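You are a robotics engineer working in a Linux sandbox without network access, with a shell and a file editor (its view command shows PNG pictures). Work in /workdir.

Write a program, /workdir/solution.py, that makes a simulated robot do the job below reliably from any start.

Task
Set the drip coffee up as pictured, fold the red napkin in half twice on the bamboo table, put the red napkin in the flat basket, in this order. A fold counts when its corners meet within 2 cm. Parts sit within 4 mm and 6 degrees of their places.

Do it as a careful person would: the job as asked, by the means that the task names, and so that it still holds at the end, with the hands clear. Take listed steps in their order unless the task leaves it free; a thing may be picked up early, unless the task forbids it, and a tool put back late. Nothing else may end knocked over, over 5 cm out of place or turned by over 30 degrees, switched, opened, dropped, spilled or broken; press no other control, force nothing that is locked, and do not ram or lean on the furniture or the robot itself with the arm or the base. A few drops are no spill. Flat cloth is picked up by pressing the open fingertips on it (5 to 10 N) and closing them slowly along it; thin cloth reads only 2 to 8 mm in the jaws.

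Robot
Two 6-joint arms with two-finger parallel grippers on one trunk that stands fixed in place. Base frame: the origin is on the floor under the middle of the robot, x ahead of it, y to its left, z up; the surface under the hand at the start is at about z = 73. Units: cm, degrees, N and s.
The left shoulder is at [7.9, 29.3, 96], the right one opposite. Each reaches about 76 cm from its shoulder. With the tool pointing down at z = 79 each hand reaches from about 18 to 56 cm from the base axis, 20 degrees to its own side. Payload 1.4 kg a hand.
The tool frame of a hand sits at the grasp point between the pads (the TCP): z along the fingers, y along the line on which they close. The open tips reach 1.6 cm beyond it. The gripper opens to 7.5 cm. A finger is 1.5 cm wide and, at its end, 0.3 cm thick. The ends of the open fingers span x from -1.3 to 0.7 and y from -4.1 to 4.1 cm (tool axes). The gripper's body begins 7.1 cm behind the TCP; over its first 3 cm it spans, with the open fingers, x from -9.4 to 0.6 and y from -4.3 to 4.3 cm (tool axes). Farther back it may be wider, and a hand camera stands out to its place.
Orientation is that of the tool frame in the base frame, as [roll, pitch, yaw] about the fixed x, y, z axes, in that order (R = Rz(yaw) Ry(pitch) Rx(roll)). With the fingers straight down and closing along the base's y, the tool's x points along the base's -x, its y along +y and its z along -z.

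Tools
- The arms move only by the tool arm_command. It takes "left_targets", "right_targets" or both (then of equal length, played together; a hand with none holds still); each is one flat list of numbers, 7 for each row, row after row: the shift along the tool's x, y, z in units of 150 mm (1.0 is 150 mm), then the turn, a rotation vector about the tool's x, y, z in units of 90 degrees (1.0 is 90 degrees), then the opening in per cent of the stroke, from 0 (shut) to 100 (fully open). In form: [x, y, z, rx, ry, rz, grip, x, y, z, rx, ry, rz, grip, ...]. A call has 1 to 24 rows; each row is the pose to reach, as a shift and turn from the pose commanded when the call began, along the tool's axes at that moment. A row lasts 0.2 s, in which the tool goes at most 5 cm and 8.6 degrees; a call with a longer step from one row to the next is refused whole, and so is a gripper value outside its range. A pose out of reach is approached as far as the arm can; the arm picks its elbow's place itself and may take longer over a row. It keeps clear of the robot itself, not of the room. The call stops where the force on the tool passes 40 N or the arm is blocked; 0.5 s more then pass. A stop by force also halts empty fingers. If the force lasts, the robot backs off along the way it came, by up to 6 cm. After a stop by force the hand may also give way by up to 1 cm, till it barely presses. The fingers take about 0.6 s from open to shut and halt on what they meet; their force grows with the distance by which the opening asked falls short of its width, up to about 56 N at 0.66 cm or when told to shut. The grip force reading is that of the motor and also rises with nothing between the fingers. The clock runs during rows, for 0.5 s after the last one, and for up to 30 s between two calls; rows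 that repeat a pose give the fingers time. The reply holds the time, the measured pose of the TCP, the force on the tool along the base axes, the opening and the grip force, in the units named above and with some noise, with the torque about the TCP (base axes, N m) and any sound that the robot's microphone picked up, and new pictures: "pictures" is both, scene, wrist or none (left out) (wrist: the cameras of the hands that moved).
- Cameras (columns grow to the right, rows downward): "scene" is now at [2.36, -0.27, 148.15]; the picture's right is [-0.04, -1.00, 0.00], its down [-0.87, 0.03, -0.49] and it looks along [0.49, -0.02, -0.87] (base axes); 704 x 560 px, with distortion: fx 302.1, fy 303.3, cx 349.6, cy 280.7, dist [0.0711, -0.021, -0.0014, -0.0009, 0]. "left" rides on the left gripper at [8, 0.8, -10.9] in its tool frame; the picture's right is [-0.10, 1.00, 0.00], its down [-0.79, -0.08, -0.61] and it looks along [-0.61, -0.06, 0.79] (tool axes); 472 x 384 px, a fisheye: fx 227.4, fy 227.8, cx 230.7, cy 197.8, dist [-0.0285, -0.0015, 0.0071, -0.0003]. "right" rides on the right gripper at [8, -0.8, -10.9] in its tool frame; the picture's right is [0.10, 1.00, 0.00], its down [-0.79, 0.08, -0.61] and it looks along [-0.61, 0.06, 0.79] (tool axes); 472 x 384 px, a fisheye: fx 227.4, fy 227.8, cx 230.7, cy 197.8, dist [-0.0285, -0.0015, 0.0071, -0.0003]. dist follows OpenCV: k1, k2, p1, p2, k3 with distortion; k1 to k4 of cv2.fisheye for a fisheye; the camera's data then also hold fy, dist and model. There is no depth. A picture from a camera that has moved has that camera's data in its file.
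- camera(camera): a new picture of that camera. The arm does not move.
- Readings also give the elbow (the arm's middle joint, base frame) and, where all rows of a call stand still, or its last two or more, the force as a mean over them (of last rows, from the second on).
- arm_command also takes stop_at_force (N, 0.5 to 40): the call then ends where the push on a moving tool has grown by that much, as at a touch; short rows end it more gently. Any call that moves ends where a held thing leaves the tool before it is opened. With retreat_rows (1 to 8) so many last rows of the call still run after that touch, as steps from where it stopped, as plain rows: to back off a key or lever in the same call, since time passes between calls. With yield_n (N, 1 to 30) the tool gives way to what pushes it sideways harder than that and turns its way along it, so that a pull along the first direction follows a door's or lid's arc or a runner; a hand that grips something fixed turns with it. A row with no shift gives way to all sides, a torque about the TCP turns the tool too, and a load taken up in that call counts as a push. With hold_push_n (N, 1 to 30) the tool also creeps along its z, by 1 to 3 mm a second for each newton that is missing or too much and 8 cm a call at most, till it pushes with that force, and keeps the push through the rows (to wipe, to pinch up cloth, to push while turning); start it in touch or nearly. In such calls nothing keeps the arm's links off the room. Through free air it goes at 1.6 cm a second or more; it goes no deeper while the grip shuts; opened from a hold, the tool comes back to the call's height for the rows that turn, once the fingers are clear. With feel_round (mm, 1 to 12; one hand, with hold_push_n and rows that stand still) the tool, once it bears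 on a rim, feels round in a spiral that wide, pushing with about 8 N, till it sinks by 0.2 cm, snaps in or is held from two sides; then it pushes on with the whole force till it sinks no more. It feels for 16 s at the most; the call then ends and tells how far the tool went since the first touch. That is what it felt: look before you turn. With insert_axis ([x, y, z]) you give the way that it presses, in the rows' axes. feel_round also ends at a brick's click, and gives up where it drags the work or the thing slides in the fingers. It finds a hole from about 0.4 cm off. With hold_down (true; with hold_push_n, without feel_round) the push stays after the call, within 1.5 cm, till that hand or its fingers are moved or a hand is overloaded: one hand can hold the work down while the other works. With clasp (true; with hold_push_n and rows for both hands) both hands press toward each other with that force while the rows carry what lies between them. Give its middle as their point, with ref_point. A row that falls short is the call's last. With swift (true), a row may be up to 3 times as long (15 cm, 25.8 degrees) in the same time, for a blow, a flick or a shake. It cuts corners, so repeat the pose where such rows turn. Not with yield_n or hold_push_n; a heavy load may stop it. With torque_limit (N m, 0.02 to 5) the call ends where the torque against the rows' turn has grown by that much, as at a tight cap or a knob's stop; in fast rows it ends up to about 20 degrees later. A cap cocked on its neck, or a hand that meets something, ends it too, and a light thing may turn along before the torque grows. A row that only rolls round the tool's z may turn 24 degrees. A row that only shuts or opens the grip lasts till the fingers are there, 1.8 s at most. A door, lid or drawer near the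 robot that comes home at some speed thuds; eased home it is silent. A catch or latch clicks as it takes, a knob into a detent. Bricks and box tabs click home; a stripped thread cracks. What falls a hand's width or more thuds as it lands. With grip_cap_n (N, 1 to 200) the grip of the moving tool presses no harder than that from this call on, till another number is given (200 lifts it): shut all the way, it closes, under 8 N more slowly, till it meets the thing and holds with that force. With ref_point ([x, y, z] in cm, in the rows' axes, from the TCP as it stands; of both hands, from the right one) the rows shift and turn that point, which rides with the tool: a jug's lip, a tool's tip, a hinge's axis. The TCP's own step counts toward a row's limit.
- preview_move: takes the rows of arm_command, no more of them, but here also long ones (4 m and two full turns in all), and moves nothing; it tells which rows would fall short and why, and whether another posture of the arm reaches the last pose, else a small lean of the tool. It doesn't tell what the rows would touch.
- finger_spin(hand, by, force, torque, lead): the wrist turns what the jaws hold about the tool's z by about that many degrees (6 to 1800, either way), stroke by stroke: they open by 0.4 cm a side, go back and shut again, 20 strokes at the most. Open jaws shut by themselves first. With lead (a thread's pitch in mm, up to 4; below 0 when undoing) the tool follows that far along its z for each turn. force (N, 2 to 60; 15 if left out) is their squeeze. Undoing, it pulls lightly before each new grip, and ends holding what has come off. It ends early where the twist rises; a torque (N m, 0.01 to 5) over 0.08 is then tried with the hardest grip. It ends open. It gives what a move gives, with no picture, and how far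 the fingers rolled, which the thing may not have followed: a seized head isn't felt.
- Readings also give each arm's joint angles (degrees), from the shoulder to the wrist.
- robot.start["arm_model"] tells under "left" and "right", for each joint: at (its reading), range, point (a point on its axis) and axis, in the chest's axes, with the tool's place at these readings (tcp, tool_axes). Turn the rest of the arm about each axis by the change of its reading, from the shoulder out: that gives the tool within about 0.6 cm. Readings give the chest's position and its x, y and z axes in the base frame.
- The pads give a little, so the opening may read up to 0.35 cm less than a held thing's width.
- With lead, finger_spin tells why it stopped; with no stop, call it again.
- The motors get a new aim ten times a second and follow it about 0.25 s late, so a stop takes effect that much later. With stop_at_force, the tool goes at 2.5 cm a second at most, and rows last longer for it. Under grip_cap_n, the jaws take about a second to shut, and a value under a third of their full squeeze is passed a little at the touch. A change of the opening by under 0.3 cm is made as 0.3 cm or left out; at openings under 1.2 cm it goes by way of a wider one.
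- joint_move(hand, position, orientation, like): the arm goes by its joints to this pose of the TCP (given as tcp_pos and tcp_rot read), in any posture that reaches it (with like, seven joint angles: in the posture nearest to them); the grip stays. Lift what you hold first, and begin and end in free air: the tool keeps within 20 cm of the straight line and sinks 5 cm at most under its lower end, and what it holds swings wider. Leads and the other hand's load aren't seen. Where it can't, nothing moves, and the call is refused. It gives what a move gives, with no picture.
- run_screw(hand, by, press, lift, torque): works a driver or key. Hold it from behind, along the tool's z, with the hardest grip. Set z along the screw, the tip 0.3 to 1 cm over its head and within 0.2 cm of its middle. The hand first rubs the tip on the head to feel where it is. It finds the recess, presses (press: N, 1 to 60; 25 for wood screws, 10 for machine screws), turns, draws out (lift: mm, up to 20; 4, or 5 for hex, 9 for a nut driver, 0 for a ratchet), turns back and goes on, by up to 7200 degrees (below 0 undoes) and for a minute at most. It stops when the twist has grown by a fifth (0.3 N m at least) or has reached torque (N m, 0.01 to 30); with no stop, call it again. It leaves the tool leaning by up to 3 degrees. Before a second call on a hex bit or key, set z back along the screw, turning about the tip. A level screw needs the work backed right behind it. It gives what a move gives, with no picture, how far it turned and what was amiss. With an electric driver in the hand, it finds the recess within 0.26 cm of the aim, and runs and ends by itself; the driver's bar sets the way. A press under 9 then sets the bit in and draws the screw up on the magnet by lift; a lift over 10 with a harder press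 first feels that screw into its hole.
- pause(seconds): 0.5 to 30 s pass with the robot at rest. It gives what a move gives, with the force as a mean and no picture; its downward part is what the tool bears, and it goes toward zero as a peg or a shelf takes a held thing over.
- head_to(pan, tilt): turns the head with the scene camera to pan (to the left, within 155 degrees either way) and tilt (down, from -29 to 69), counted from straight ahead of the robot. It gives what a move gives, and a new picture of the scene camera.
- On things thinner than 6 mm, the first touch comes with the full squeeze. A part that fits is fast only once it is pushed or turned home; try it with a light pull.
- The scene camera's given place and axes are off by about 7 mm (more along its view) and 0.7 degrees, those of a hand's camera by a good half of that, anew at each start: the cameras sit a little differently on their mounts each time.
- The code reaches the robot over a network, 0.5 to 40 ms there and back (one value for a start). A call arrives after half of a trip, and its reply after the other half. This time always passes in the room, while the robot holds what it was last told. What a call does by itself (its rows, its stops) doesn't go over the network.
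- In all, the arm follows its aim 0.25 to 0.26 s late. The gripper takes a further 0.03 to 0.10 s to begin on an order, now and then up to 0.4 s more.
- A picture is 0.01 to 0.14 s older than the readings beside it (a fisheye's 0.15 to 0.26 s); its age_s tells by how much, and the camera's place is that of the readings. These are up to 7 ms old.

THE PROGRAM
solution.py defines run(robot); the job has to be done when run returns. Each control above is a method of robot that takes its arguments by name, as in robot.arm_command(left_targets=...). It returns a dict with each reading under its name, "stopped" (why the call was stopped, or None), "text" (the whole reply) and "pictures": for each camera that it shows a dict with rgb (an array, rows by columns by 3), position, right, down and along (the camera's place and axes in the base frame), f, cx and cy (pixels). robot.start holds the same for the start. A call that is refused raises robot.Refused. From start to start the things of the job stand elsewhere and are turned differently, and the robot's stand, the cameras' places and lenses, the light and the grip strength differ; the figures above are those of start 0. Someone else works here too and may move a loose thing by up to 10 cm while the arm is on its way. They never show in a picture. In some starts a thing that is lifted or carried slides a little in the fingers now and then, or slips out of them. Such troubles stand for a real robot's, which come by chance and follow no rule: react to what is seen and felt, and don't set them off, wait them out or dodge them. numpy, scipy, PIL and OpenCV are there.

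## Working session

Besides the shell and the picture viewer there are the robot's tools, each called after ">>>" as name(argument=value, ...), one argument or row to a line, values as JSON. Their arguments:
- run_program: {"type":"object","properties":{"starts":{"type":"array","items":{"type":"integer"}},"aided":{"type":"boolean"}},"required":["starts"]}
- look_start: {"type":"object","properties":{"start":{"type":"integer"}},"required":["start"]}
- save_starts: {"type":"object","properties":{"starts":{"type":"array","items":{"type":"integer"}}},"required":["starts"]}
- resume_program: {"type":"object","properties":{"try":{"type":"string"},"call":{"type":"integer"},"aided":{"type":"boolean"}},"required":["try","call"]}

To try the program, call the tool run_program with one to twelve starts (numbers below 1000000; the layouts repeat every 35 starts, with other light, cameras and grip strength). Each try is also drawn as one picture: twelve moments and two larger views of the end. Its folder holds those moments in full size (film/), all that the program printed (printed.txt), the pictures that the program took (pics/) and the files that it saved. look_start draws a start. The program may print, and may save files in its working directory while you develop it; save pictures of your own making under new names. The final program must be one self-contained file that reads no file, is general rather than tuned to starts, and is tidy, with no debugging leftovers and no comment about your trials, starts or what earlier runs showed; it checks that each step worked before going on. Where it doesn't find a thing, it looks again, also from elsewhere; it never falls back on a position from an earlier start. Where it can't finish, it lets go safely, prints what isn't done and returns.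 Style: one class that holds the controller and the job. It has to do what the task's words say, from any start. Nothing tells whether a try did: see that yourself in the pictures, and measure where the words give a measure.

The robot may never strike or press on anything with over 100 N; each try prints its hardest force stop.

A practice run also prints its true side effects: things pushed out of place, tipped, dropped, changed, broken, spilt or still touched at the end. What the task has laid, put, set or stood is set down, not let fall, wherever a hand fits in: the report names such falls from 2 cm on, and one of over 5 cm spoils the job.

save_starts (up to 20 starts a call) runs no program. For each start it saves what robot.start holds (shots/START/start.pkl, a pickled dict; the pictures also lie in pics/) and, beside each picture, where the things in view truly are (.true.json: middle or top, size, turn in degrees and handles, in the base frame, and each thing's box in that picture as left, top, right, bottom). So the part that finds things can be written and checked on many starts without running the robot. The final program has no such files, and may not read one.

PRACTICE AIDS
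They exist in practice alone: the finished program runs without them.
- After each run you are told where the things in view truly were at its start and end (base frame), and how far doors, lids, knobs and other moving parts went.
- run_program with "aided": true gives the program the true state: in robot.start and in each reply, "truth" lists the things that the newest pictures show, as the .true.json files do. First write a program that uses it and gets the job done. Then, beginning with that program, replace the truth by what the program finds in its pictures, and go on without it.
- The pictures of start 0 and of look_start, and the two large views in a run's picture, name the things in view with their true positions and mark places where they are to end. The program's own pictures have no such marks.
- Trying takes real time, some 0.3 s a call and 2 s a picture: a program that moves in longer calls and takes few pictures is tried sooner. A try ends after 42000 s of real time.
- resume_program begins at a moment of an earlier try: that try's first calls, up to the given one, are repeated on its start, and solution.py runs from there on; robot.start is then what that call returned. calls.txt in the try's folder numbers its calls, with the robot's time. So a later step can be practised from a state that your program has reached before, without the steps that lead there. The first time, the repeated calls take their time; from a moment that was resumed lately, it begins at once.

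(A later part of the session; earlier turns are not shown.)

>>> run_program(
  starts=[251,254,257,261,262,278,268],
  aided=true,
)

```text
start 251: the program ran to its end; ended at 42 s after 16 calls; force stops 0; side effects: guest napkin is still touched; picture: runs/023_start251/film.png
truly, at the start (base frame, cm): coffee server middle [56.1, -22.8, 73.9], turned -94.0 degrees; small tumbler middle [38.5, -13.8, 76.9], turned -152.0 degrees; phin cup middle [31.0, -23.6, 76.0], turned -172.0 degrees; phin press middle [29.7, -13.2, 75.0], turned -174.0 degrees; phin lid middle [42.5, -23.5, 74.5], turned -86.0 degrees; milk pot middle [33.9, -31.6, 75.3], turned -95.0 degrees; small tea cup middle [42.5, -32.3, 75.1], turned -91.0 degrees; red napkin middle [45.2, 7.6, 73.0], its own corners [[29.3, 23.1, 73.1], [29.8, -7.2, 73.1], [60.2, -7.3, 73.1], [59.6, 23.0, 73.1]], 100% lying open; bamboo table top [60.0, 21.5, 73.0], turned -90.0 degrees; guest basket top [42.6, -47.4, 73.4], turned -85.0 degrees; flat basket middle [42.6, -47.4, 74.2], turned -85.0 degrees
truly, at the end (base frame, cm): coffee server middle [56.1, -22.8, 73.9], turned -94.0 degrees; small tumbler middle [38.5, -13.8, 76.9], turned -152.0 degrees; phin cup middle [31.0, -23.6, 76.0], turned -172.0 degrees; phin press middle [29.7, -13.2, 75.0], turned -174.0 degrees; phin lid middle [42.5, -23.5, 74.5], turned -86.0 degrees; red napkin middle [47.4, 6.7, 73.1], its own corners [[33.0, 23.1, 73.1], [33.0, -7.2, 73.1], [59.3, -9.7, 73.1], [62.7, 20.3, 73.1]], 97% lying open; bamboo table top [60.0, 21.5, 73.0], turned -90.0 degrees; guest basket top [42.6, -47.4, 73.4], turned -85.0 degrees; teal t-shirt middle [51.6, 50.5, 73.2], its own corners (two of the hem, then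 the upper outer ends) [[29.7, 32.3, 73.2], [27.3, 65.5, 73.2], [61.3, 76.5, 73.3], [64.8, 26.2, 73.3]], the middle of its top edge [71.8, 52.0, 73.2], 100% lying open; coffee leaflet middle [75.3, -23.4, 86.3], turned -90.0 degrees; flat basket middle [42.6, -47.4, 74.2], turned -85.0 degrees

start 254: the program ran to its end; ended at 55 s after 20 calls; force stops 0; side effects: guest napkin is still touched; picture: runs/023_start254/film.png
truly, at the start (base frame, cm): coffee server middle [64.5, -24.0, 73.9], turned -90.0 degrees; small tumbler middle [50.0, -13.8, 76.9], turned -97.0 degrees; phin cup middle [43.4, -23.8, 76.0], turned -170.0 degrees; phin press middle [40.1, -12.7, 75.0], turned -91.0 degrees; phin lid middle [52.5, -22.0, 74.5], turned -80.0 degrees; milk pot middle [40.1, -34.0, 75.3], turned -90.0 degrees; small tea cup middle [51.0, -32.2, 75.1], turned -83.0 degrees; red napkin middle [53.2, 6.3, 73.0], its own corners [[39.0, 23.4, 73.1], [36.3, -6.7, 73.1], [66.5, -10.1, 73.1], [69.2, 20.0, 73.1]], 100% lying open; guest basket top [54.0, -48.4, 73.4], turned -94.0 degrees; flat basket middle [54.0, -48.4, 74.2], turned -94.0 degrees
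truly, at the end (base frame, cm): coffee server middle [64.5, -24.0, 73.9], turned -90.0 degrees; small tumbler middle [50.0, -13.8, 76.9], turned -97.0 degrees; phin cup middle [43.4, -23.8, 76.0], turned -170.0 degrees; phin press middle [40.1, -12.7, 75.0], turned -91.0 degrees; phin lid middle [52.5, -22.0, 74.5], turned -80.0 degrees; milk pot middle [40.1, -34.0, 75.3], turned -90.0 degrees; small tea cup middle [51.0, -32.2, 75.1], turned -83.0 degrees; red napkin middle [50.7, 19.9, 81.8], its own corners [[66.1, 24.4, 75.7], [36.6, 18.0, 75.0], [36.5, 14.3, 75.5], [65.5, 22.8, 75.0]], 13% lying open; bamboo table top [70.0, 21.5, 73.0], turned -90.0 degrees; guest basket top [54.0, -48.4, 73.4], turned -94.0 degrees; teal t-shirt middle [61.6, 50.5, 73.2], its own corners (two of the hem, then the upper outer ends) [[39.7, 32.3, 73.2], [37.3, 65.5, 73.2], [71.3, 76.5, 73.3], [74.8, 26.2, 73.3]], the middle of its top edge [81.8, 52.0, 73.2], 100% lying open

start 257: the program ran to its end; ended at 47 s after 19 calls; force stops 0; side effects: guest napkin is still touched; picture: runs/023_start257/film.png
truly, at the start (base frame, cm): coffee server middle [61.4, -17.6, 73.9], turned -85.0 degrees; small tumbler middle [43.5, -9.9, 76.9], turned 165.0 degrees; phin cup middle [38.9, -18.8, 76.0], turned 0.0 degrees; phin press middle [32.5, -11.2, 75.0], turned -7.0 degrees; phin lid middle [47.8, -19.0, 74.5], turned -90.0 degrees; milk pot middle [34.2, -27.9, 75.3], turned 20.0 degrees; small tea cup middle [43.3, -27.2, 75.1], turned -78.0 degrees; red napkin middle [48.7, 11.4, 73.0], its own corners [[33.3, 27.4, 73.1], [32.8, -2.9, 73.1], [63.2, -3.9, 73.1], [63.6, 26.3, 73.1]], 100% lying open; bamboo table top [65.0, 26.5, 73.0],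 turned -90.0 degrees; guest basket top [46.0, -42.3, 73.4], turned -90.0 degrees; flat basket middle [46.0, -42.3, 74.2], turned -90.0 degrees
truly, at the end (base frame, cm): coffee server middle [61.4, -17.6, 73.9], turned -85.0 degrees; small tumbler middle [43.5, -9.9, 76.9], turned 165.0 degrees; phin cup middle [38.9, -18.8, 76.0], turned 0.0 degrees; phin press middle [32.5, -11.2, 75.0], turned -7.0 degrees; phin lid middle [47.8, -19.0, 74.5], turned -90.0 degrees; red napkin middle [50.1, 10.4, 73.1], its own corners [[37.7, 27.8, 73.1], [35.0, -2.3, 73.1], [58.9, -6.9, 73.1], [66.5, 22.4, 73.1]], 93% lying open; bamboo table top [65.0, 26.5, 73.0], turned -90.0 degrees; guest basket top [46.0, -42.3, 73.4], turned -90.0 degrees; teal t-shirt middle [56.6, 55.5, 73.2], its own corners (two of the hem, then the upper outer ends) [[34.7, 37.3, 73.2], [32.3, 70.5, 73.2], [66.3, 81.5, 73.3], [69.8, 31.2, 73.3]], the middle of its top edge [76.8, 57.0, 73.2], 100% lying open; coffee leaflet middle [83.8, -16.5, 86.3], turned -97.0 degrees; flat basket middle [46.0, -42.3, 74.2], turned -90.0 degrees

start 261: the program ran to its end; ended at 57 s after 22 calls; force stops 0; side effects: guest napkin is still touched; picture: runs/023_start261/film.png
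truly, at the start (base frame, cm): coffee server middle [65.5, -25.1, 73.9], turned -95.0 degrees; small tumbler middle [51.8, -15.2, 76.9], turned -100.0 degrees; phin cup middle [40.6, -23.3, 76.0], turned -71.0 degrees; phin press middle [42.4, -13.0, 75.0], turned -108.0 degrees; phin lid middle [52.6, -23.5, 74.5], turned -93.0 degrees; milk pot middle [42.4, -32.9, 75.3], turned -93.0 degrees; small tea cup middle [50.4, -31.3, 75.1], turned -96.0 degrees; red napkin middle [55.5, 7.2, 73.0], its own corners [[40.9, 23.9, 73.1], [38.9, -6.2, 73.1], [69.1, -8.9, 73.1], [71.2, 21.3, 73.1]], 100% lying open; bamboo table top [70.0, 21.5, 73.0], turned -90.0 degrees; guest basket top [54.5, -48.0, 73.4], turned -83.0 degrees; flat basket middle [54.5, -48.0, 74.2], turned -83.0 degrees
truly, at the end (base frame, cm): coffee server middle [65.5, -25.1, 73.9], turned -95.0 degrees; small tumbler middle [51.8, -15.2, 76.9], turned -100.0 degrees; phin press middle [42.4, -13.0, 75.0], turned -108.0 degrees; phin lid middle [52.6, -23.5, 74.5], turned -93.0 degrees; milk pot middle [42.4, -32.9, 75.3], turned -93.0 degrees; small tea cup middle [50.4, -31.3, 75.1], turned -96.0 degrees; red napkin middle [51.1, 20.2, 83.6], its own corners [[66.0, 24.2, 76.5], [36.4, 19.1, 78.6], [35.8, 19.4, 77.1], [65.6, 23.6, 75.9]], 15% lying open; guest basket top [54.5, -48.0, 73.4], turned -83.0 degrees; teal t-shirt middle [61.6, 50.5, 73.2], its own corners (two of the hem, then the upper outer ends) [[39.7, 32.3, 73.2], [37.3, 65.5, 73.2], [71.3, 76.5, 73.3], [74.8, 26.2, 73.3]], the middle of its top edge [81.8, 52.0, 73.2], 100% lying open

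start 262: the program ran to its end; ended at 56 s after 22 calls; force stops 0; side effects: guest napkin is still touched; picture: runs/023_start262/film.png
truly, at the start (base frame, cm): coffee server middle [66.1, -21.6, 73.9], turned -89.0 degrees; small tumbler middle [53.3, -10.6, 76.9], turned -97.0 degrees; phin cup middle [44.3, -19.0, 76.0], turned -88.0 degrees; phin press middle [45.0, -9.6, 75.0], turned -95.0 degrees; phin lid middle [53.7, -19.7, 74.5], turned -90.0 degrees; milk pot middle [41.7, -27.5, 75.3], turned -43.0 degrees; small tea cup middle [49.3, -27.1, 75.1], turned -98.0 degrees; red napkin middle [55.1, 10.9, 73.0], its own corners [[39.6, 26.8, 73.1], [39.3, -3.5, 73.1], [69.7, -4.3, 73.1], [69.9, 25.9, 73.1]], 100% lying open; bamboo table top [70.0, 26.5, 73.0], turned -90.0 degrees; guest basket top [51.1, -42.9, 73.4], turned -86.0 degrees; flat basket middle [51.1, -42.9, 74.2], turned -86.0 degrees
truly, at the end (base frame, cm): coffee server middle [66.1, -21.6, 73.9], turned -89.0 degrees; small tumbler middle [58.1, -11.0, 76.9], turned -96.0 degrees; phin press middle [45.0, -9.6, 75.0], turned -95.0 degrees; milk pot middle [41.7, -27.5, 75.3], turned -43.0 degrees; small tea cup middle [49.3, -27.1, 75.1], turned -98.0 degrees; red napkin middle [51.2, 24.2, 80.9], its own corners [[66.0, 30.7, 74.4], [37.5, 20.6, 73.7], [37.3, 18.2, 73.4], [64.8, 29.9, 73.8]], 13% lying open; bamboo table top [70.0, 26.5, 73.0], turned -90.0 degrees; guest basket top [51.1, -42.9, 73.4], turned -86.0 degrees; teal t-shirt middle [61.6, 55.5, 73.2], its own corners (two of the hem, then the upper outer ends) [[39.7, 37.3, 73.2], [37.3, 70.5, 73.2], [71.3, 81.5, 73.3], [74.8, 31.2, 73.3]], the middle of its top edge [81.8, 57.0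, 73.2], 100% lying open

start 278: the program ran to its end; ended at 55 s after 22 calls; force stops 0; side effects: guest napkin is still touched; picture: runs/023_start278/film.png
truly, at the start (base frame, cm): coffee server middle [60.7, -21.8, 73.9], turned -89.0 degrees; small tumbler middle [39.8, -8.9, 76.9], turned -177.0 degrees; phin cup middle [33.0, -22.6, 76.0], turned -89.0 degrees; phin press middle [30.8, -9.4, 75.0], turned -63.0 degrees; phin lid middle [47.6, -17.5, 74.5], turned -94.0 degrees; milk pot middle [26.6, -32.8, 75.3], turned 9.0 degrees; small tea cup middle [42.1, -28.4, 75.1], turned -89.0 degrees; red napkin middle [48.6, 12.1, 73.0], its own corners [[33.4, 28.2, 73.1], [32.6, -2.0, 73.1], [62.9, -3.4, 73.1], [63.7, 26.8, 73.1]], 100% lying open; bamboo table top [60.0, 26.5, 73.0], turned -90.0 degrees; guest basket top [41.3, -43.1, 73.4], turned -85.0 degrees; flat basket middle [41.3, -43.1, 74.2], turned -85.0 degrees
truly, at the end (base frame, cm): coffee server middle [60.7, -21.8, 73.9], turned -89.0 degrees; small tumbler middle [39.8, -8.9, 76.9], turned -177.0 degrees; phin press middle [30.8, -9.4, 75.0], turned -63.0 degrees; phin lid middle [47.6, -17.5, 74.5], turned -94.0 degrees; milk pot middle [26.6, -32.8, 75.3], turned 9.0 degrees; small tea cup middle [42.1, -28.4, 75.1], turned -89.0 degrees; red napkin middle [42.3, 22.9, 82.4], its own corners [[55.6, 30.3, 75.4], [28.6, 19.9, 77.4], [29.0, 16.8, 75.0], [56.3, 27.9, 74.6]], 16% lying open; guest basket top [41.3, -43.1, 73.4], turned -85.0 degrees; teal t-shirt middle [51.6, 55.5, 73.2], its own corners (two of the hem, then the upper outer ends) [[29.7, 37.3, 73.2], [27.3, 70.5, 73.2], [61.3, 81.5, 73.3], [64.8, 31.2, 73.3]], the middle of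 its top edge [71.8, 57.0, 73.2], 100% lying open

start 268: the program ran to its end; ended at 64 s after 21 calls; force stops 0; side effects: guest napkin is still touched; picture: runs/023_start268/film.png
truly, at the start (base frame, cm): coffee server middle [64.5, -23.6, 73.9], turned 3.0 degrees; small tumbler middle [50.1, -15.2, 76.9], turned -70.0 degrees; phin cup middle [39.2, -22.4, 76.0], turned -93.0 degrees; phin press middle [35.1, -14.2, 75.0], turned -88.0 degrees; phin lid middle [50.3, -24.1, 74.5], turned -83.0 degrees; milk pot middle [34.9, -33.9, 75.3], turned 174.0 degrees; small tea cup middle [44.4, -31.7, 75.1], turned -102.0 degrees; red napkin middle [48.0, 6.5, 73.0], its own corners [[32.0, 21.8, 73.1], [32.7, -8.4, 73.1], [63.1, -8.2, 73.1], [62.3, 22.0, 73.1]], 100% lying open; bamboo table top [65.0, 21.5, 73.0], turned -90.0 degrees; guest basket top [51.0, -47.1, 73.4], turned -87.0 degrees; flat basket middle [51.0, -47.1, 74.2], turned -87.0 degrees
truly, at the end (base frame, cm): coffee server middle [64.5, -23.6, 73.9], turned 3.0 degrees; small tumbler middle [50.1, -15.2, 76.9], turned -70.0 degrees; phin cup middle [39.2, -22.4, 76.0], turned -93.0 degrees; phin press middle [35.1, -14.2, 75.0], turned -88.0 degrees; phin lid middle [50.3, -24.1, 74.5], turned -83.0 degrees; milk pot middle [34.9, -33.9, 75.3], turned 174.0 degrees; small tea cup middle [44.4, -31.7, 75.1], turned -102.0 degrees; red napkin middle [46.4, 17.7, 81.5], its own corners [[61.2, 24.3, 75.1], [33.2, 13.2, 74.5], [32.9, 10.7, 74.2], [60.2, 23.5, 74.5]], 13% lying open; bamboo table top [65.0, 21.5, 73.0], turned -90.0 degrees; guest basket top [51.0, -47.1, 73.4], turned -87.0 degrees; teal t-shirt middle [56.6, 50.5, 73.2], its own corners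 (two of the hem, then the upper outer ends) [[34.7, 32.3, 73.2], [32.3, 65.5, 73.2], [66.3, 76.5, 73.3], [69.8, 26.2, 73.3]], the middle of its top edge [76.8, 52.0, 73.2], 100% lying open
```

```bash
cd /workdir && ls runs | tail -10 && for d in runs/023_*; do echo "== $d"; tail -n 6 $d/out.txt | cut -c1-260; done
```

```text
022_start227
022_start233
022_start243
023_start251
023_start254
023_start257
023_start261
023_start262
023_start268
023_start278
== runs/023_start251
RuntimeError: the fingers did not catch the napkin

>> imeError('the fingers did not catch the napkin')
RuntimeError: the fingers did not catch the napkin

END 16 3.324274291
== runs/023_start254
RuntimeError: the arms did not get to where they were sent

>> ms did not get to where they were sent')
RuntimeError: the arms did not get to where they were sent

END 20 3.961478135
== runs/023_start257
RuntimeError: the fingers did not catch the napkin

>> imeError('the fingers did not catch the napkin')
RuntimeError: the fingers did not catch the napkin

END 19 3.578755381
== runs/023_start261
RuntimeError: the arms did not get to where they were sent

>> ms did not get to where they were sent')
RuntimeError: the arms did not get to where they were sent

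END 22 3.968996657
== runs/023_start262
RuntimeError: the arms did not get to where they were sent

>> ms did not get to where they were sent')
RuntimeError: the arms did not get to where they were sent

END 22 4.147956405
== runs/023_start268
RuntimeError: the arms did not get to where they were sent

>> ms did not get to where they were sent')
RuntimeError: the arms did not get to where they were sent

END 21 3.842214535
== runs/023_start278
RuntimeError: the arms did not get to where they were sent

>> ms did not get to where they were sent')
RuntimeError: the arms did not get to where they were sent

END 22 4.060096129
```

```bash
cd /workdir && cat src/70_napkin.py && cat src/45_cloth.py && cat tmp/x2.py && cat tmp/vars.py
```

```text
    # ------------------------------------------------------------ the napkin

    def find_napkin(self):
        """Finds the napkin's corners and the table's edge in the last picture of the scene."""
        picture, eye = self.pictures['scene'], self.eye('scene')
        spots = cloth_spots(picture, eye)
        if len(spots) * PITCH ** 2 < 100:
            raise RuntimeError('not found: napkin')
        self.corners, frame = cloth_corners(spots)
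        self.edge = table_edge(picture, eye, frame[1, 3])
        return spots

    def find_open_napkin(self):
        spots = self.find_napkin()
        for quarter in range(4):
            yaw = heading(self.corners[2:].sum(0) - self.corners[:2].sum(0)) + 90 * quarter
            self.put('napkin', shift(*spots[:, :2].mean(0), TABLE) @ turn(2, yaw), [0.5, 0.5, 0.02, 0.1, 0.1, 2])
            if self.see('scene', 'napkin'):
                self.corners = np.roll(carry(self.pose('napkin'), CORNERS), quarter, 0)
                return
        del self.anchor['napkin']

    def spot_hem(self, hand, frame, height):
        """Corrects a frame on the middle of a hand's hem, with x along it, by the hand's last picture.

        The middle lies where a white stripe of the check ends and a red one begins.
        """
        picture, eye = self.pictures[hand], self.eye(hand)
        spots = carry(invert(frame), cloth_spots(picture, eye)) * [1, SIDE[hand], 1]
        spots = spots[(abs(spots[:, :2]) < [1.5, 4]).all(1)]
        if len(spots) < 30:
            return frame
        frame = frame @ shift(y=SIDE[hand] * np.quantile(spots[:, 1], 0.02))
        x, y = (v.ravel() for v in np.meshgrid(np.arange(-2 * CHECK, 2 * CHECK, 0.1), np.arange(0.6, 3.5, 0.2)))
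        pixels = project(picture, carry(invert(eye) @ frame, np.column_stack([x, SIDE[hand] * y, 0 * x + height])))
        red, clear = sample(picture['planes'], pixels)[:, 2], sample(picture['clear'], pixels) > 0.9
        waves = np.column_stack([np.cos(2 * np.pi * x / CHECK), np.sin(2 * np.pi * x / CHECK), 0 * x + 1])
        stripe = heading(np.linalg.lstsq(waves[clear], red[clear], rcond=None)[0]) / 360
        return frame @ shift(((stripe - np.sign(frame[:3, 0] @ self.reddest) / 4 + 0.5) % 1 - 0.5) * CHECK)

    def spot_corner(self, hand, frame, height):
        """Corrects a frame on a corner, with x pointing out of the cloth, by the hand's last picture."""
        spots = carry(invert(frame), cloth_spots(self.pictures[hand], self.eye(hand)))
        spots = spots[norm(spots[:, :2], axis=1) < 4]
        return frame @ shift(*spots[np.argmax(spots[:, 0]), :2]) if len(spots) else frame

    def lead(self, *aims, **options):
        """Moves the hands' fingertips through spots, each hand tilted as its reach and the other hand ask."""
        ways = {hand: [] for hand in aims[0]}
        for aim in aims:
            tools, tilts, _ = ease(aim, self.poses(), self.tilts)
            self.tilts.update(tilts)
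            for hand, way in ways.items():
                way.append(self.reading_for(hand, tools[hand]))
        if not self.glide(ways, **options):
            raise RuntimeError('the arms did not get to where they were sent')
        return tools

    def pinch(self, frames, offsets, facings, spot, gap, force, height, holding=None):
        """Gathers cloth between the fingers, at offsets from frames that spot corrects, and lifts it a little.

        holding is the spot and yaw of the other hand, which makes room.
        """
        def aim(hand, z, swing=0.0):
            return carry(frames[hand], [*offsets[hand], z]), heading(frames[hand][:2, 0]) + 90 * facings[hand] + swing

        def over(hand, z):
            return tips_pose(*aim(hand, z, tilts[hand][0]), tilts[hand][1], V['roll'] * facings[hand])

        guesses = {other: (0, 45, 0) for other in holding or ()}
        tools, tilts, _ = ease({**(holding or {}), **{hand: aim(hand, 0) for hand in frames}}, self.poses(), guesses, frames, gap=gap)
        self.tilts.update(tilts)
        for other in holding or ():
            self.go(other, tools[other], speed=1.5)
        for hand in frames:
            self.travel(hand, shift(y=-3 * SIDE[hand]) @ over(hand, 9), gap=gap, look=True)
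        for z in (height + 4, height + 1):
            frames = {hand: spot(hand, frame, height) for hand, frame in frames.items()}
            self.glide({hand: [self.reading_for(hand, over(hand, z))] for hand in frames}, speed=2.0, look=True)
        self.anchor.pop('napkin', None)
        frames = {hand: spot(hand, frame, height) for hand, frame in frames.items()}
        for hand, _ in itertools.product(frames, range(2)):
            if norm((over(hand, 0) - self.tool(hand))[:2, 3]) > 0.15:
                self.nudge(hand, over(hand, height + 0.7))
        self.play({hand: [(self.aim[hand], gap)] * 7 for hand in frames}, look=True, hold_push_n=force, grip_cap_n=200)
        self.pressed(frames, offsets, spot, height)
        for _ in range(7):
            gaps = {hand: self.reading[hand + '_finger_gap'] for hand in frames}
            closing = min(max(gaps.values()), V['stage'])
            steps = [*np.linspace(0, closing, int(closing / 0.35) + 2)[1:], closing, closing, closing]
            last = max(gaps.values()) < V['stage'] + 1
            steps = np.array(steps) * (max(gaps.values()) / closing if last else 1)
            if self.play({hand: [(self.aim[hand], max(gaps[hand] - step, 0)) for step in steps] for hand in frames},
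                         look=True, hold_push_n=force) and last:
                break
        self.glide({hand: [shift(z=3) @ self.aim[hand]] for hand in frames}, gap=0, speed=1.2, look=True)
        for hand in frames:
            self.settle(hand)
        if min(self.reading[hand + '_finger_gap'] for hand in frames) < 0.07:
            raise RuntimeError('the fingers did not catch the napkin')
        return {hand: aim(hand, 3) for hand in frames}

    def pressed(self, *args):
        pass

    def lay(self, aims, hang, drag, low):
        """Lays hanging cloth down so that it trails flat behind the hands, and lets go. aims(x, z) places the hands."""
        self.lead(aims(-hang - drag - 2, hang + 1.5), speed=2.0, look=True)
        self.lead(aims(-hang - drag + 3, hang - 2), aims(-drag - 3, 3 + low), speed=1.2, look=True)
        tools = self.lead(aims(-1, low + 0.5), aims(0, low), speed=1.2, look=True)
        self.glide({hand: [self.aim[hand]] for hand in tools}, gap=V['open'], rest=4, look=True)
        self.lead(aims(V['wipe'], low + 0.2), speed=1.2, look=True)
        self.lead(aims(V['wipe'], 8), speed=2.0, look=True)

    def hoist(self, held, facings, site, gap, low):
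        """Lifts the napkin by a line across it until both halves hang, and lays them down together."""
        start, width = side_frame(held['left'][0], held['right'][0]), norm(held['left'][0] - held['right'][0]) + V['taut']
        hang = SQUARE / 2 - gap / 2 + 0.5
        self.lead(line_aims(start, 0, 5, width, facings), line_aims(start, 0, hang + 2.5, width, facings), speed=1.5, look=True)
        end = site @ shift(-hang - V['drag'] - 2)
        self.lead(*(line_aims(blend(start, end, share), 0, hang + 2.5, width, facings) for share in (1 / 3, 2 / 3)), speed=2.0)
        self.lay(lambda x, z: line_aims(site, x, z, width, facings), hang, V['drag'], low)
        return start

    def hem_frames(self):
        line = side_frame(self.corners[[0, 3]].mean(0), self.corners[1:3].mean(0))
        return {hand: flat_frame(self.corners[pair].mean(0), heading(line[:2, 0])) for hand, pair in (('left', [0, 3]), ('right', [1, 2]))}

    def first_fold(self):
        self.survey()
        self.find_open_napkin()
        self.tilts, self.reddest, facings = {}, self.pose('napkin')[:3, :2] @ [1, -1], {'left': 1, 'right': 1}
        offsets = {hand: (0, SIDE[hand] * V['inset1']) for hand in SIDE}
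        held = self.pinch(self.hem_frames(), offsets, facings, self.spot_hem, V['gap1'], V['force1'], 0.15)
        site = strip_site(self.poses(), self.edge)
        start = self.hoist(held, facings, site, V['gap1'], V['low1'])
        self.reddest = site[:3, :3] @ start[:3, :3].T @ self.reddest

    def second_fold(self):
        self.survey()
        self.find_napkin()
        self.tilts, facings, held, frames = {}, {'left': -1, 'right': 1}, {}, self.hem_frames()
        for hand in V['order']:
            offsets = {hand: (0, SIDE[hand] * V['inset2'][hand])}
            held |= self.pinch({hand: frames[hand]}, offsets, facings, self.spot_hem, V['gap2'], V['force2'], 0.4 + 0.8 * (hand == 'right'), dict(held))
        self.hoist(held, facings, side_frame(held['left'][0], held['right'][0]) @ shift(V['ahead']), V['gap2'], V['low2'])

    def stow(self):
        def aims(frame, x, z):
            return {'right': (carry(frame, [x, 0, z]), heading(frame[:2, 0]) + 90)}

        self.survey()
        self.find_napkin()
        self.tilts, deep, gap = {}, V['deep3'], V['gap3']
        start, basket = flat_frame(self.corners[2], inward(self.corners, 2) + 180), self.pose('basket')
        self.pinch({'right': start}, {'right': (gap / 2 - deep, 0)}, {'right': 1}, self.spot_corner, gap, V['force3'], 1.5)
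        end = basket @ turn(2, -90 * round(heading(basket[:2, 0]) / 90) - 45) @ shift(10.5 - deep)
        hang = 21 - deep
        self.lead(aims(start, -deep - 1, 7), aims(start, -deep - 5, hang + 5), speed=1.5, look=True)
        self.lead(aims(end, -hang - 2, hang + 5), speed=2.0, look=True)
        self.lay(lambda x, z: aims(end, x, z), hang, 0, 1.8)
        self.survey()


# ---------------------------------------------------------------- how the hands hold cloth

TIPS = np.array([0.2, 0, TIP])
SQUARE = 30.3
CHECK = SQUARE / 15


def tips_pose(spot, yaw, lean, roll=0.0):
    """The tool's pose with its fingertips at a spot; a roll tilts it sideways."""
    return shift(*spot) @ turn(2, yaw) @ turn(0, roll) @ turn(1, 180 - lean) @ shift(*-TIPS)


def strain(hand, pose, gap, poses):
    """What speaks against a pose: joint limits, reach and nearby things."""
    q = joints(hand, pose)
    short = norm((links(hand, q)[-1] - pose)[:3, 3])
    room = clearance([pose], gap, poses, ('table', 'basket'))
    return max(6 - leeway(hand, pose), 0) ** 2 / 5 + 3 * short + 3 * max(1.5 - room, 0) ** 2


def ease(aims, poses, guesses=None, level=(), fixed=None, gap=0.0):
    """For each hand's spot and yaw, the least swing, lean and roll that reach it with ease; and their cost.

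    The hands in level keep both fingertips equally high. fixed holds the pose of a hand that stays.
    """
    def tool(hand, tilt):
        return tips_pose(aims[hand][0], aims[hand][1] + tilt[0], *tilt[1:])

    def own_cost(hand, tilt):
        weights = [1 / 15, 1 / 18, 0] if hand in level else [1 / 30, 1 / 40, 1 / 30]
        return np.sum(((tilt - [0, 13, 0]) * weights) ** 2) + strain(hand, tool(hand, tilt), gap, poses)

    def crowding(tilts):
        tools = {**(fixed or {}), **{hand: tool(hand, tilt) for hand, tilt in tilts.items()}}
        return 3 * max(1.2 - room_between(tools), 0) ** 2 if len(tools) > 1 else 0

    tilts = {hand: np.array((guesses or {}).get(hand, (0, 13, 0)), float) * [1, 1, hand not in level] for hand in aims}
    costs = {hand: own_cost(hand, tilts[hand]) for hand in aims}
    crowd = crowding(tilts)
    for step in (12, 6, 3):
        for _ in range(6):
            before = sum(costs.values()) + crowd
            for hand, i, way in itertools.product(aims, range(3), (step, -step)):
                if i < 2 or hand not in level:
                    trial = {**tilts, hand: tilts[hand] + way * np.eye(3)[i]}
                    cost = own_cost(hand, trial[hand])
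                    if cost < costs[hand] + crowd and cost + (jam := crowding(trial)) < costs[hand] + crowd:
                        tilts, costs[hand], crowd = trial, cost, jam
            if sum(costs.values()) + crowd > before - 1e-6:
                break
    return {hand: tool(hand, tilts[hand]) for hand in aims}, tilts, sum(costs.values()) + crowd


def flat_frame(point, yaw):
    return shift(*point[:2], TABLE) @ turn(2, yaw)


def side_frame(left, right):
    """The frame in the middle of a side with these ends, x pointing into the cloth."""
    return flat_frame((left + right) / 2, heading(left - right) - 90)


def line_aims(frame, x, z, width, facings):
    """Each hand's spot and yaw for holding the ends of a line, x ahead of its frame and z over it."""
    return {hand: (carry(frame, [x, -SIDE[hand] * width / 2, z]), heading(frame[:2, 0]) + 90 * facing)
            for hand, facing in facings.items()}


def inward(corners, i):
    """The heading of the diagonal that leads from a corner into the cloth."""
    return heading(sum((other - corners[i]) / norm(other - corners[i]) for other in corners[[i - 1, i - 3]]))


def strip_site(poses, edge):
    """Where the first fold is laid: a frame on it with x away from the cloth, so that the strip points at the robot."""
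    site = flat_frame([0, 0], V['theta'] - 90)
    area = np.array([[x, y, 0] for x in np.linspace(-12, 8, 5) for y in np.linspace(-15, 15, 7)])
    site = shift(max(edge + 1, 26) - carry(site, area)[:, 0].min(), poses['server'][1, 3] + 10) @ site
    while any(distance(np.column_stack([carry(site, area), np.full(len(area), 4)]), name, pose) < 0
              for name, pose in poses.items() if name in RINGS):
        site = shift(y=1) @ site
    return site

import os
K=os.getcwd().split('start')[-1]
V=dict(theta=10,roll=0,stage=8,gap1=6,force1=10,inset1=1.0,low1=1.0,taut=0,drag=3,open=3,wipe=3.5,order=['right','left'],inset2=dict(left=1.0,right=1.0),gap2=6,force2=10,ahead=1.5,low2=1.5,deep3=4.2,gap3=5.6,force3=8,coffee=0,stop=3)
V.update(VARS.get(int(K.split('_')[0]),{}))
def tc(s): return np.array(s.truth['red napkin']['own_corners'])
_obs=Dbg.observe
def obs(s,c,p):
    r=_obs(s,c,p)
    if 'red napkin' in s.truth and hasattr(s,'corners'):
        C=tc(s);s.P('    NAP',s.nobs-1,c[0],*(C-[0,0,73]),s.truth['red napkin'].get('lies_open'))
    return r
Dbg.observe=obs
def spot(s,hand,frame,height):
    f=Job.spot_hem(s,hand,frame,height);s.P('    hem',hand[0],'moved',(invert(frame)@f)[:2,3]);return f
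Dbg.spot_hem=spot
def pressed(s,frames,offsets,spot,height):
    for h,f in frames.items():
        t=invert(spot(h,f,.15))@s.tool(h);s.P('@ pressed',h[0],'obs',s.nobs-1,'miss',carry(t,TIPS)-[*offsets[h],0],'roll %.1f'%(np.degrees(t[2,1])*np.sign(t[0,1])),s.tilts)
Dbg.pressed=pressed
def exp(s):
    s.P(VARS.get(int(K.split('_')[0])))
    if s.reading['clock']<1:
        for hand in SIDE: s.see_fingers(hand, s.robot.start['pictures'][hand])
        s.attempt(s.survey);s.fixtures['card'] = shift(*s.pose('server')[:3, 3]) @ CARD
    if s.reading['clock']<100 and V['coffee']:
        for name in STACKING: s.attempt(s.place, name)
        for hand in SIDE: s.park(hand)
        s.P('COFFEE DONE at call',s.n);pickle.dump(s.state(),open('coffee.pkl','wb'))
    for step in (s.first_fold,s.second_fold,s.stow)[:V['stop']]: step()
    s.survey()
Dbg.run=exp

VARS={251:{},254:dict(gap1=7.5,gap2=7.5),257:dict(order=['left','right'],stage=2),261:dict(gap1=4.6,gap2=4.6,force1=13,force2=13),262:dict(force1=7,force2=7,roll=-1,drag=6),278:dict(gap1=7.5,gap2=6,stage=2,order=['left','right'],taut=.4),268:dict(inset1=1.6,inset2=dict(left=1.6,right=1.4),roll=-1)}
```

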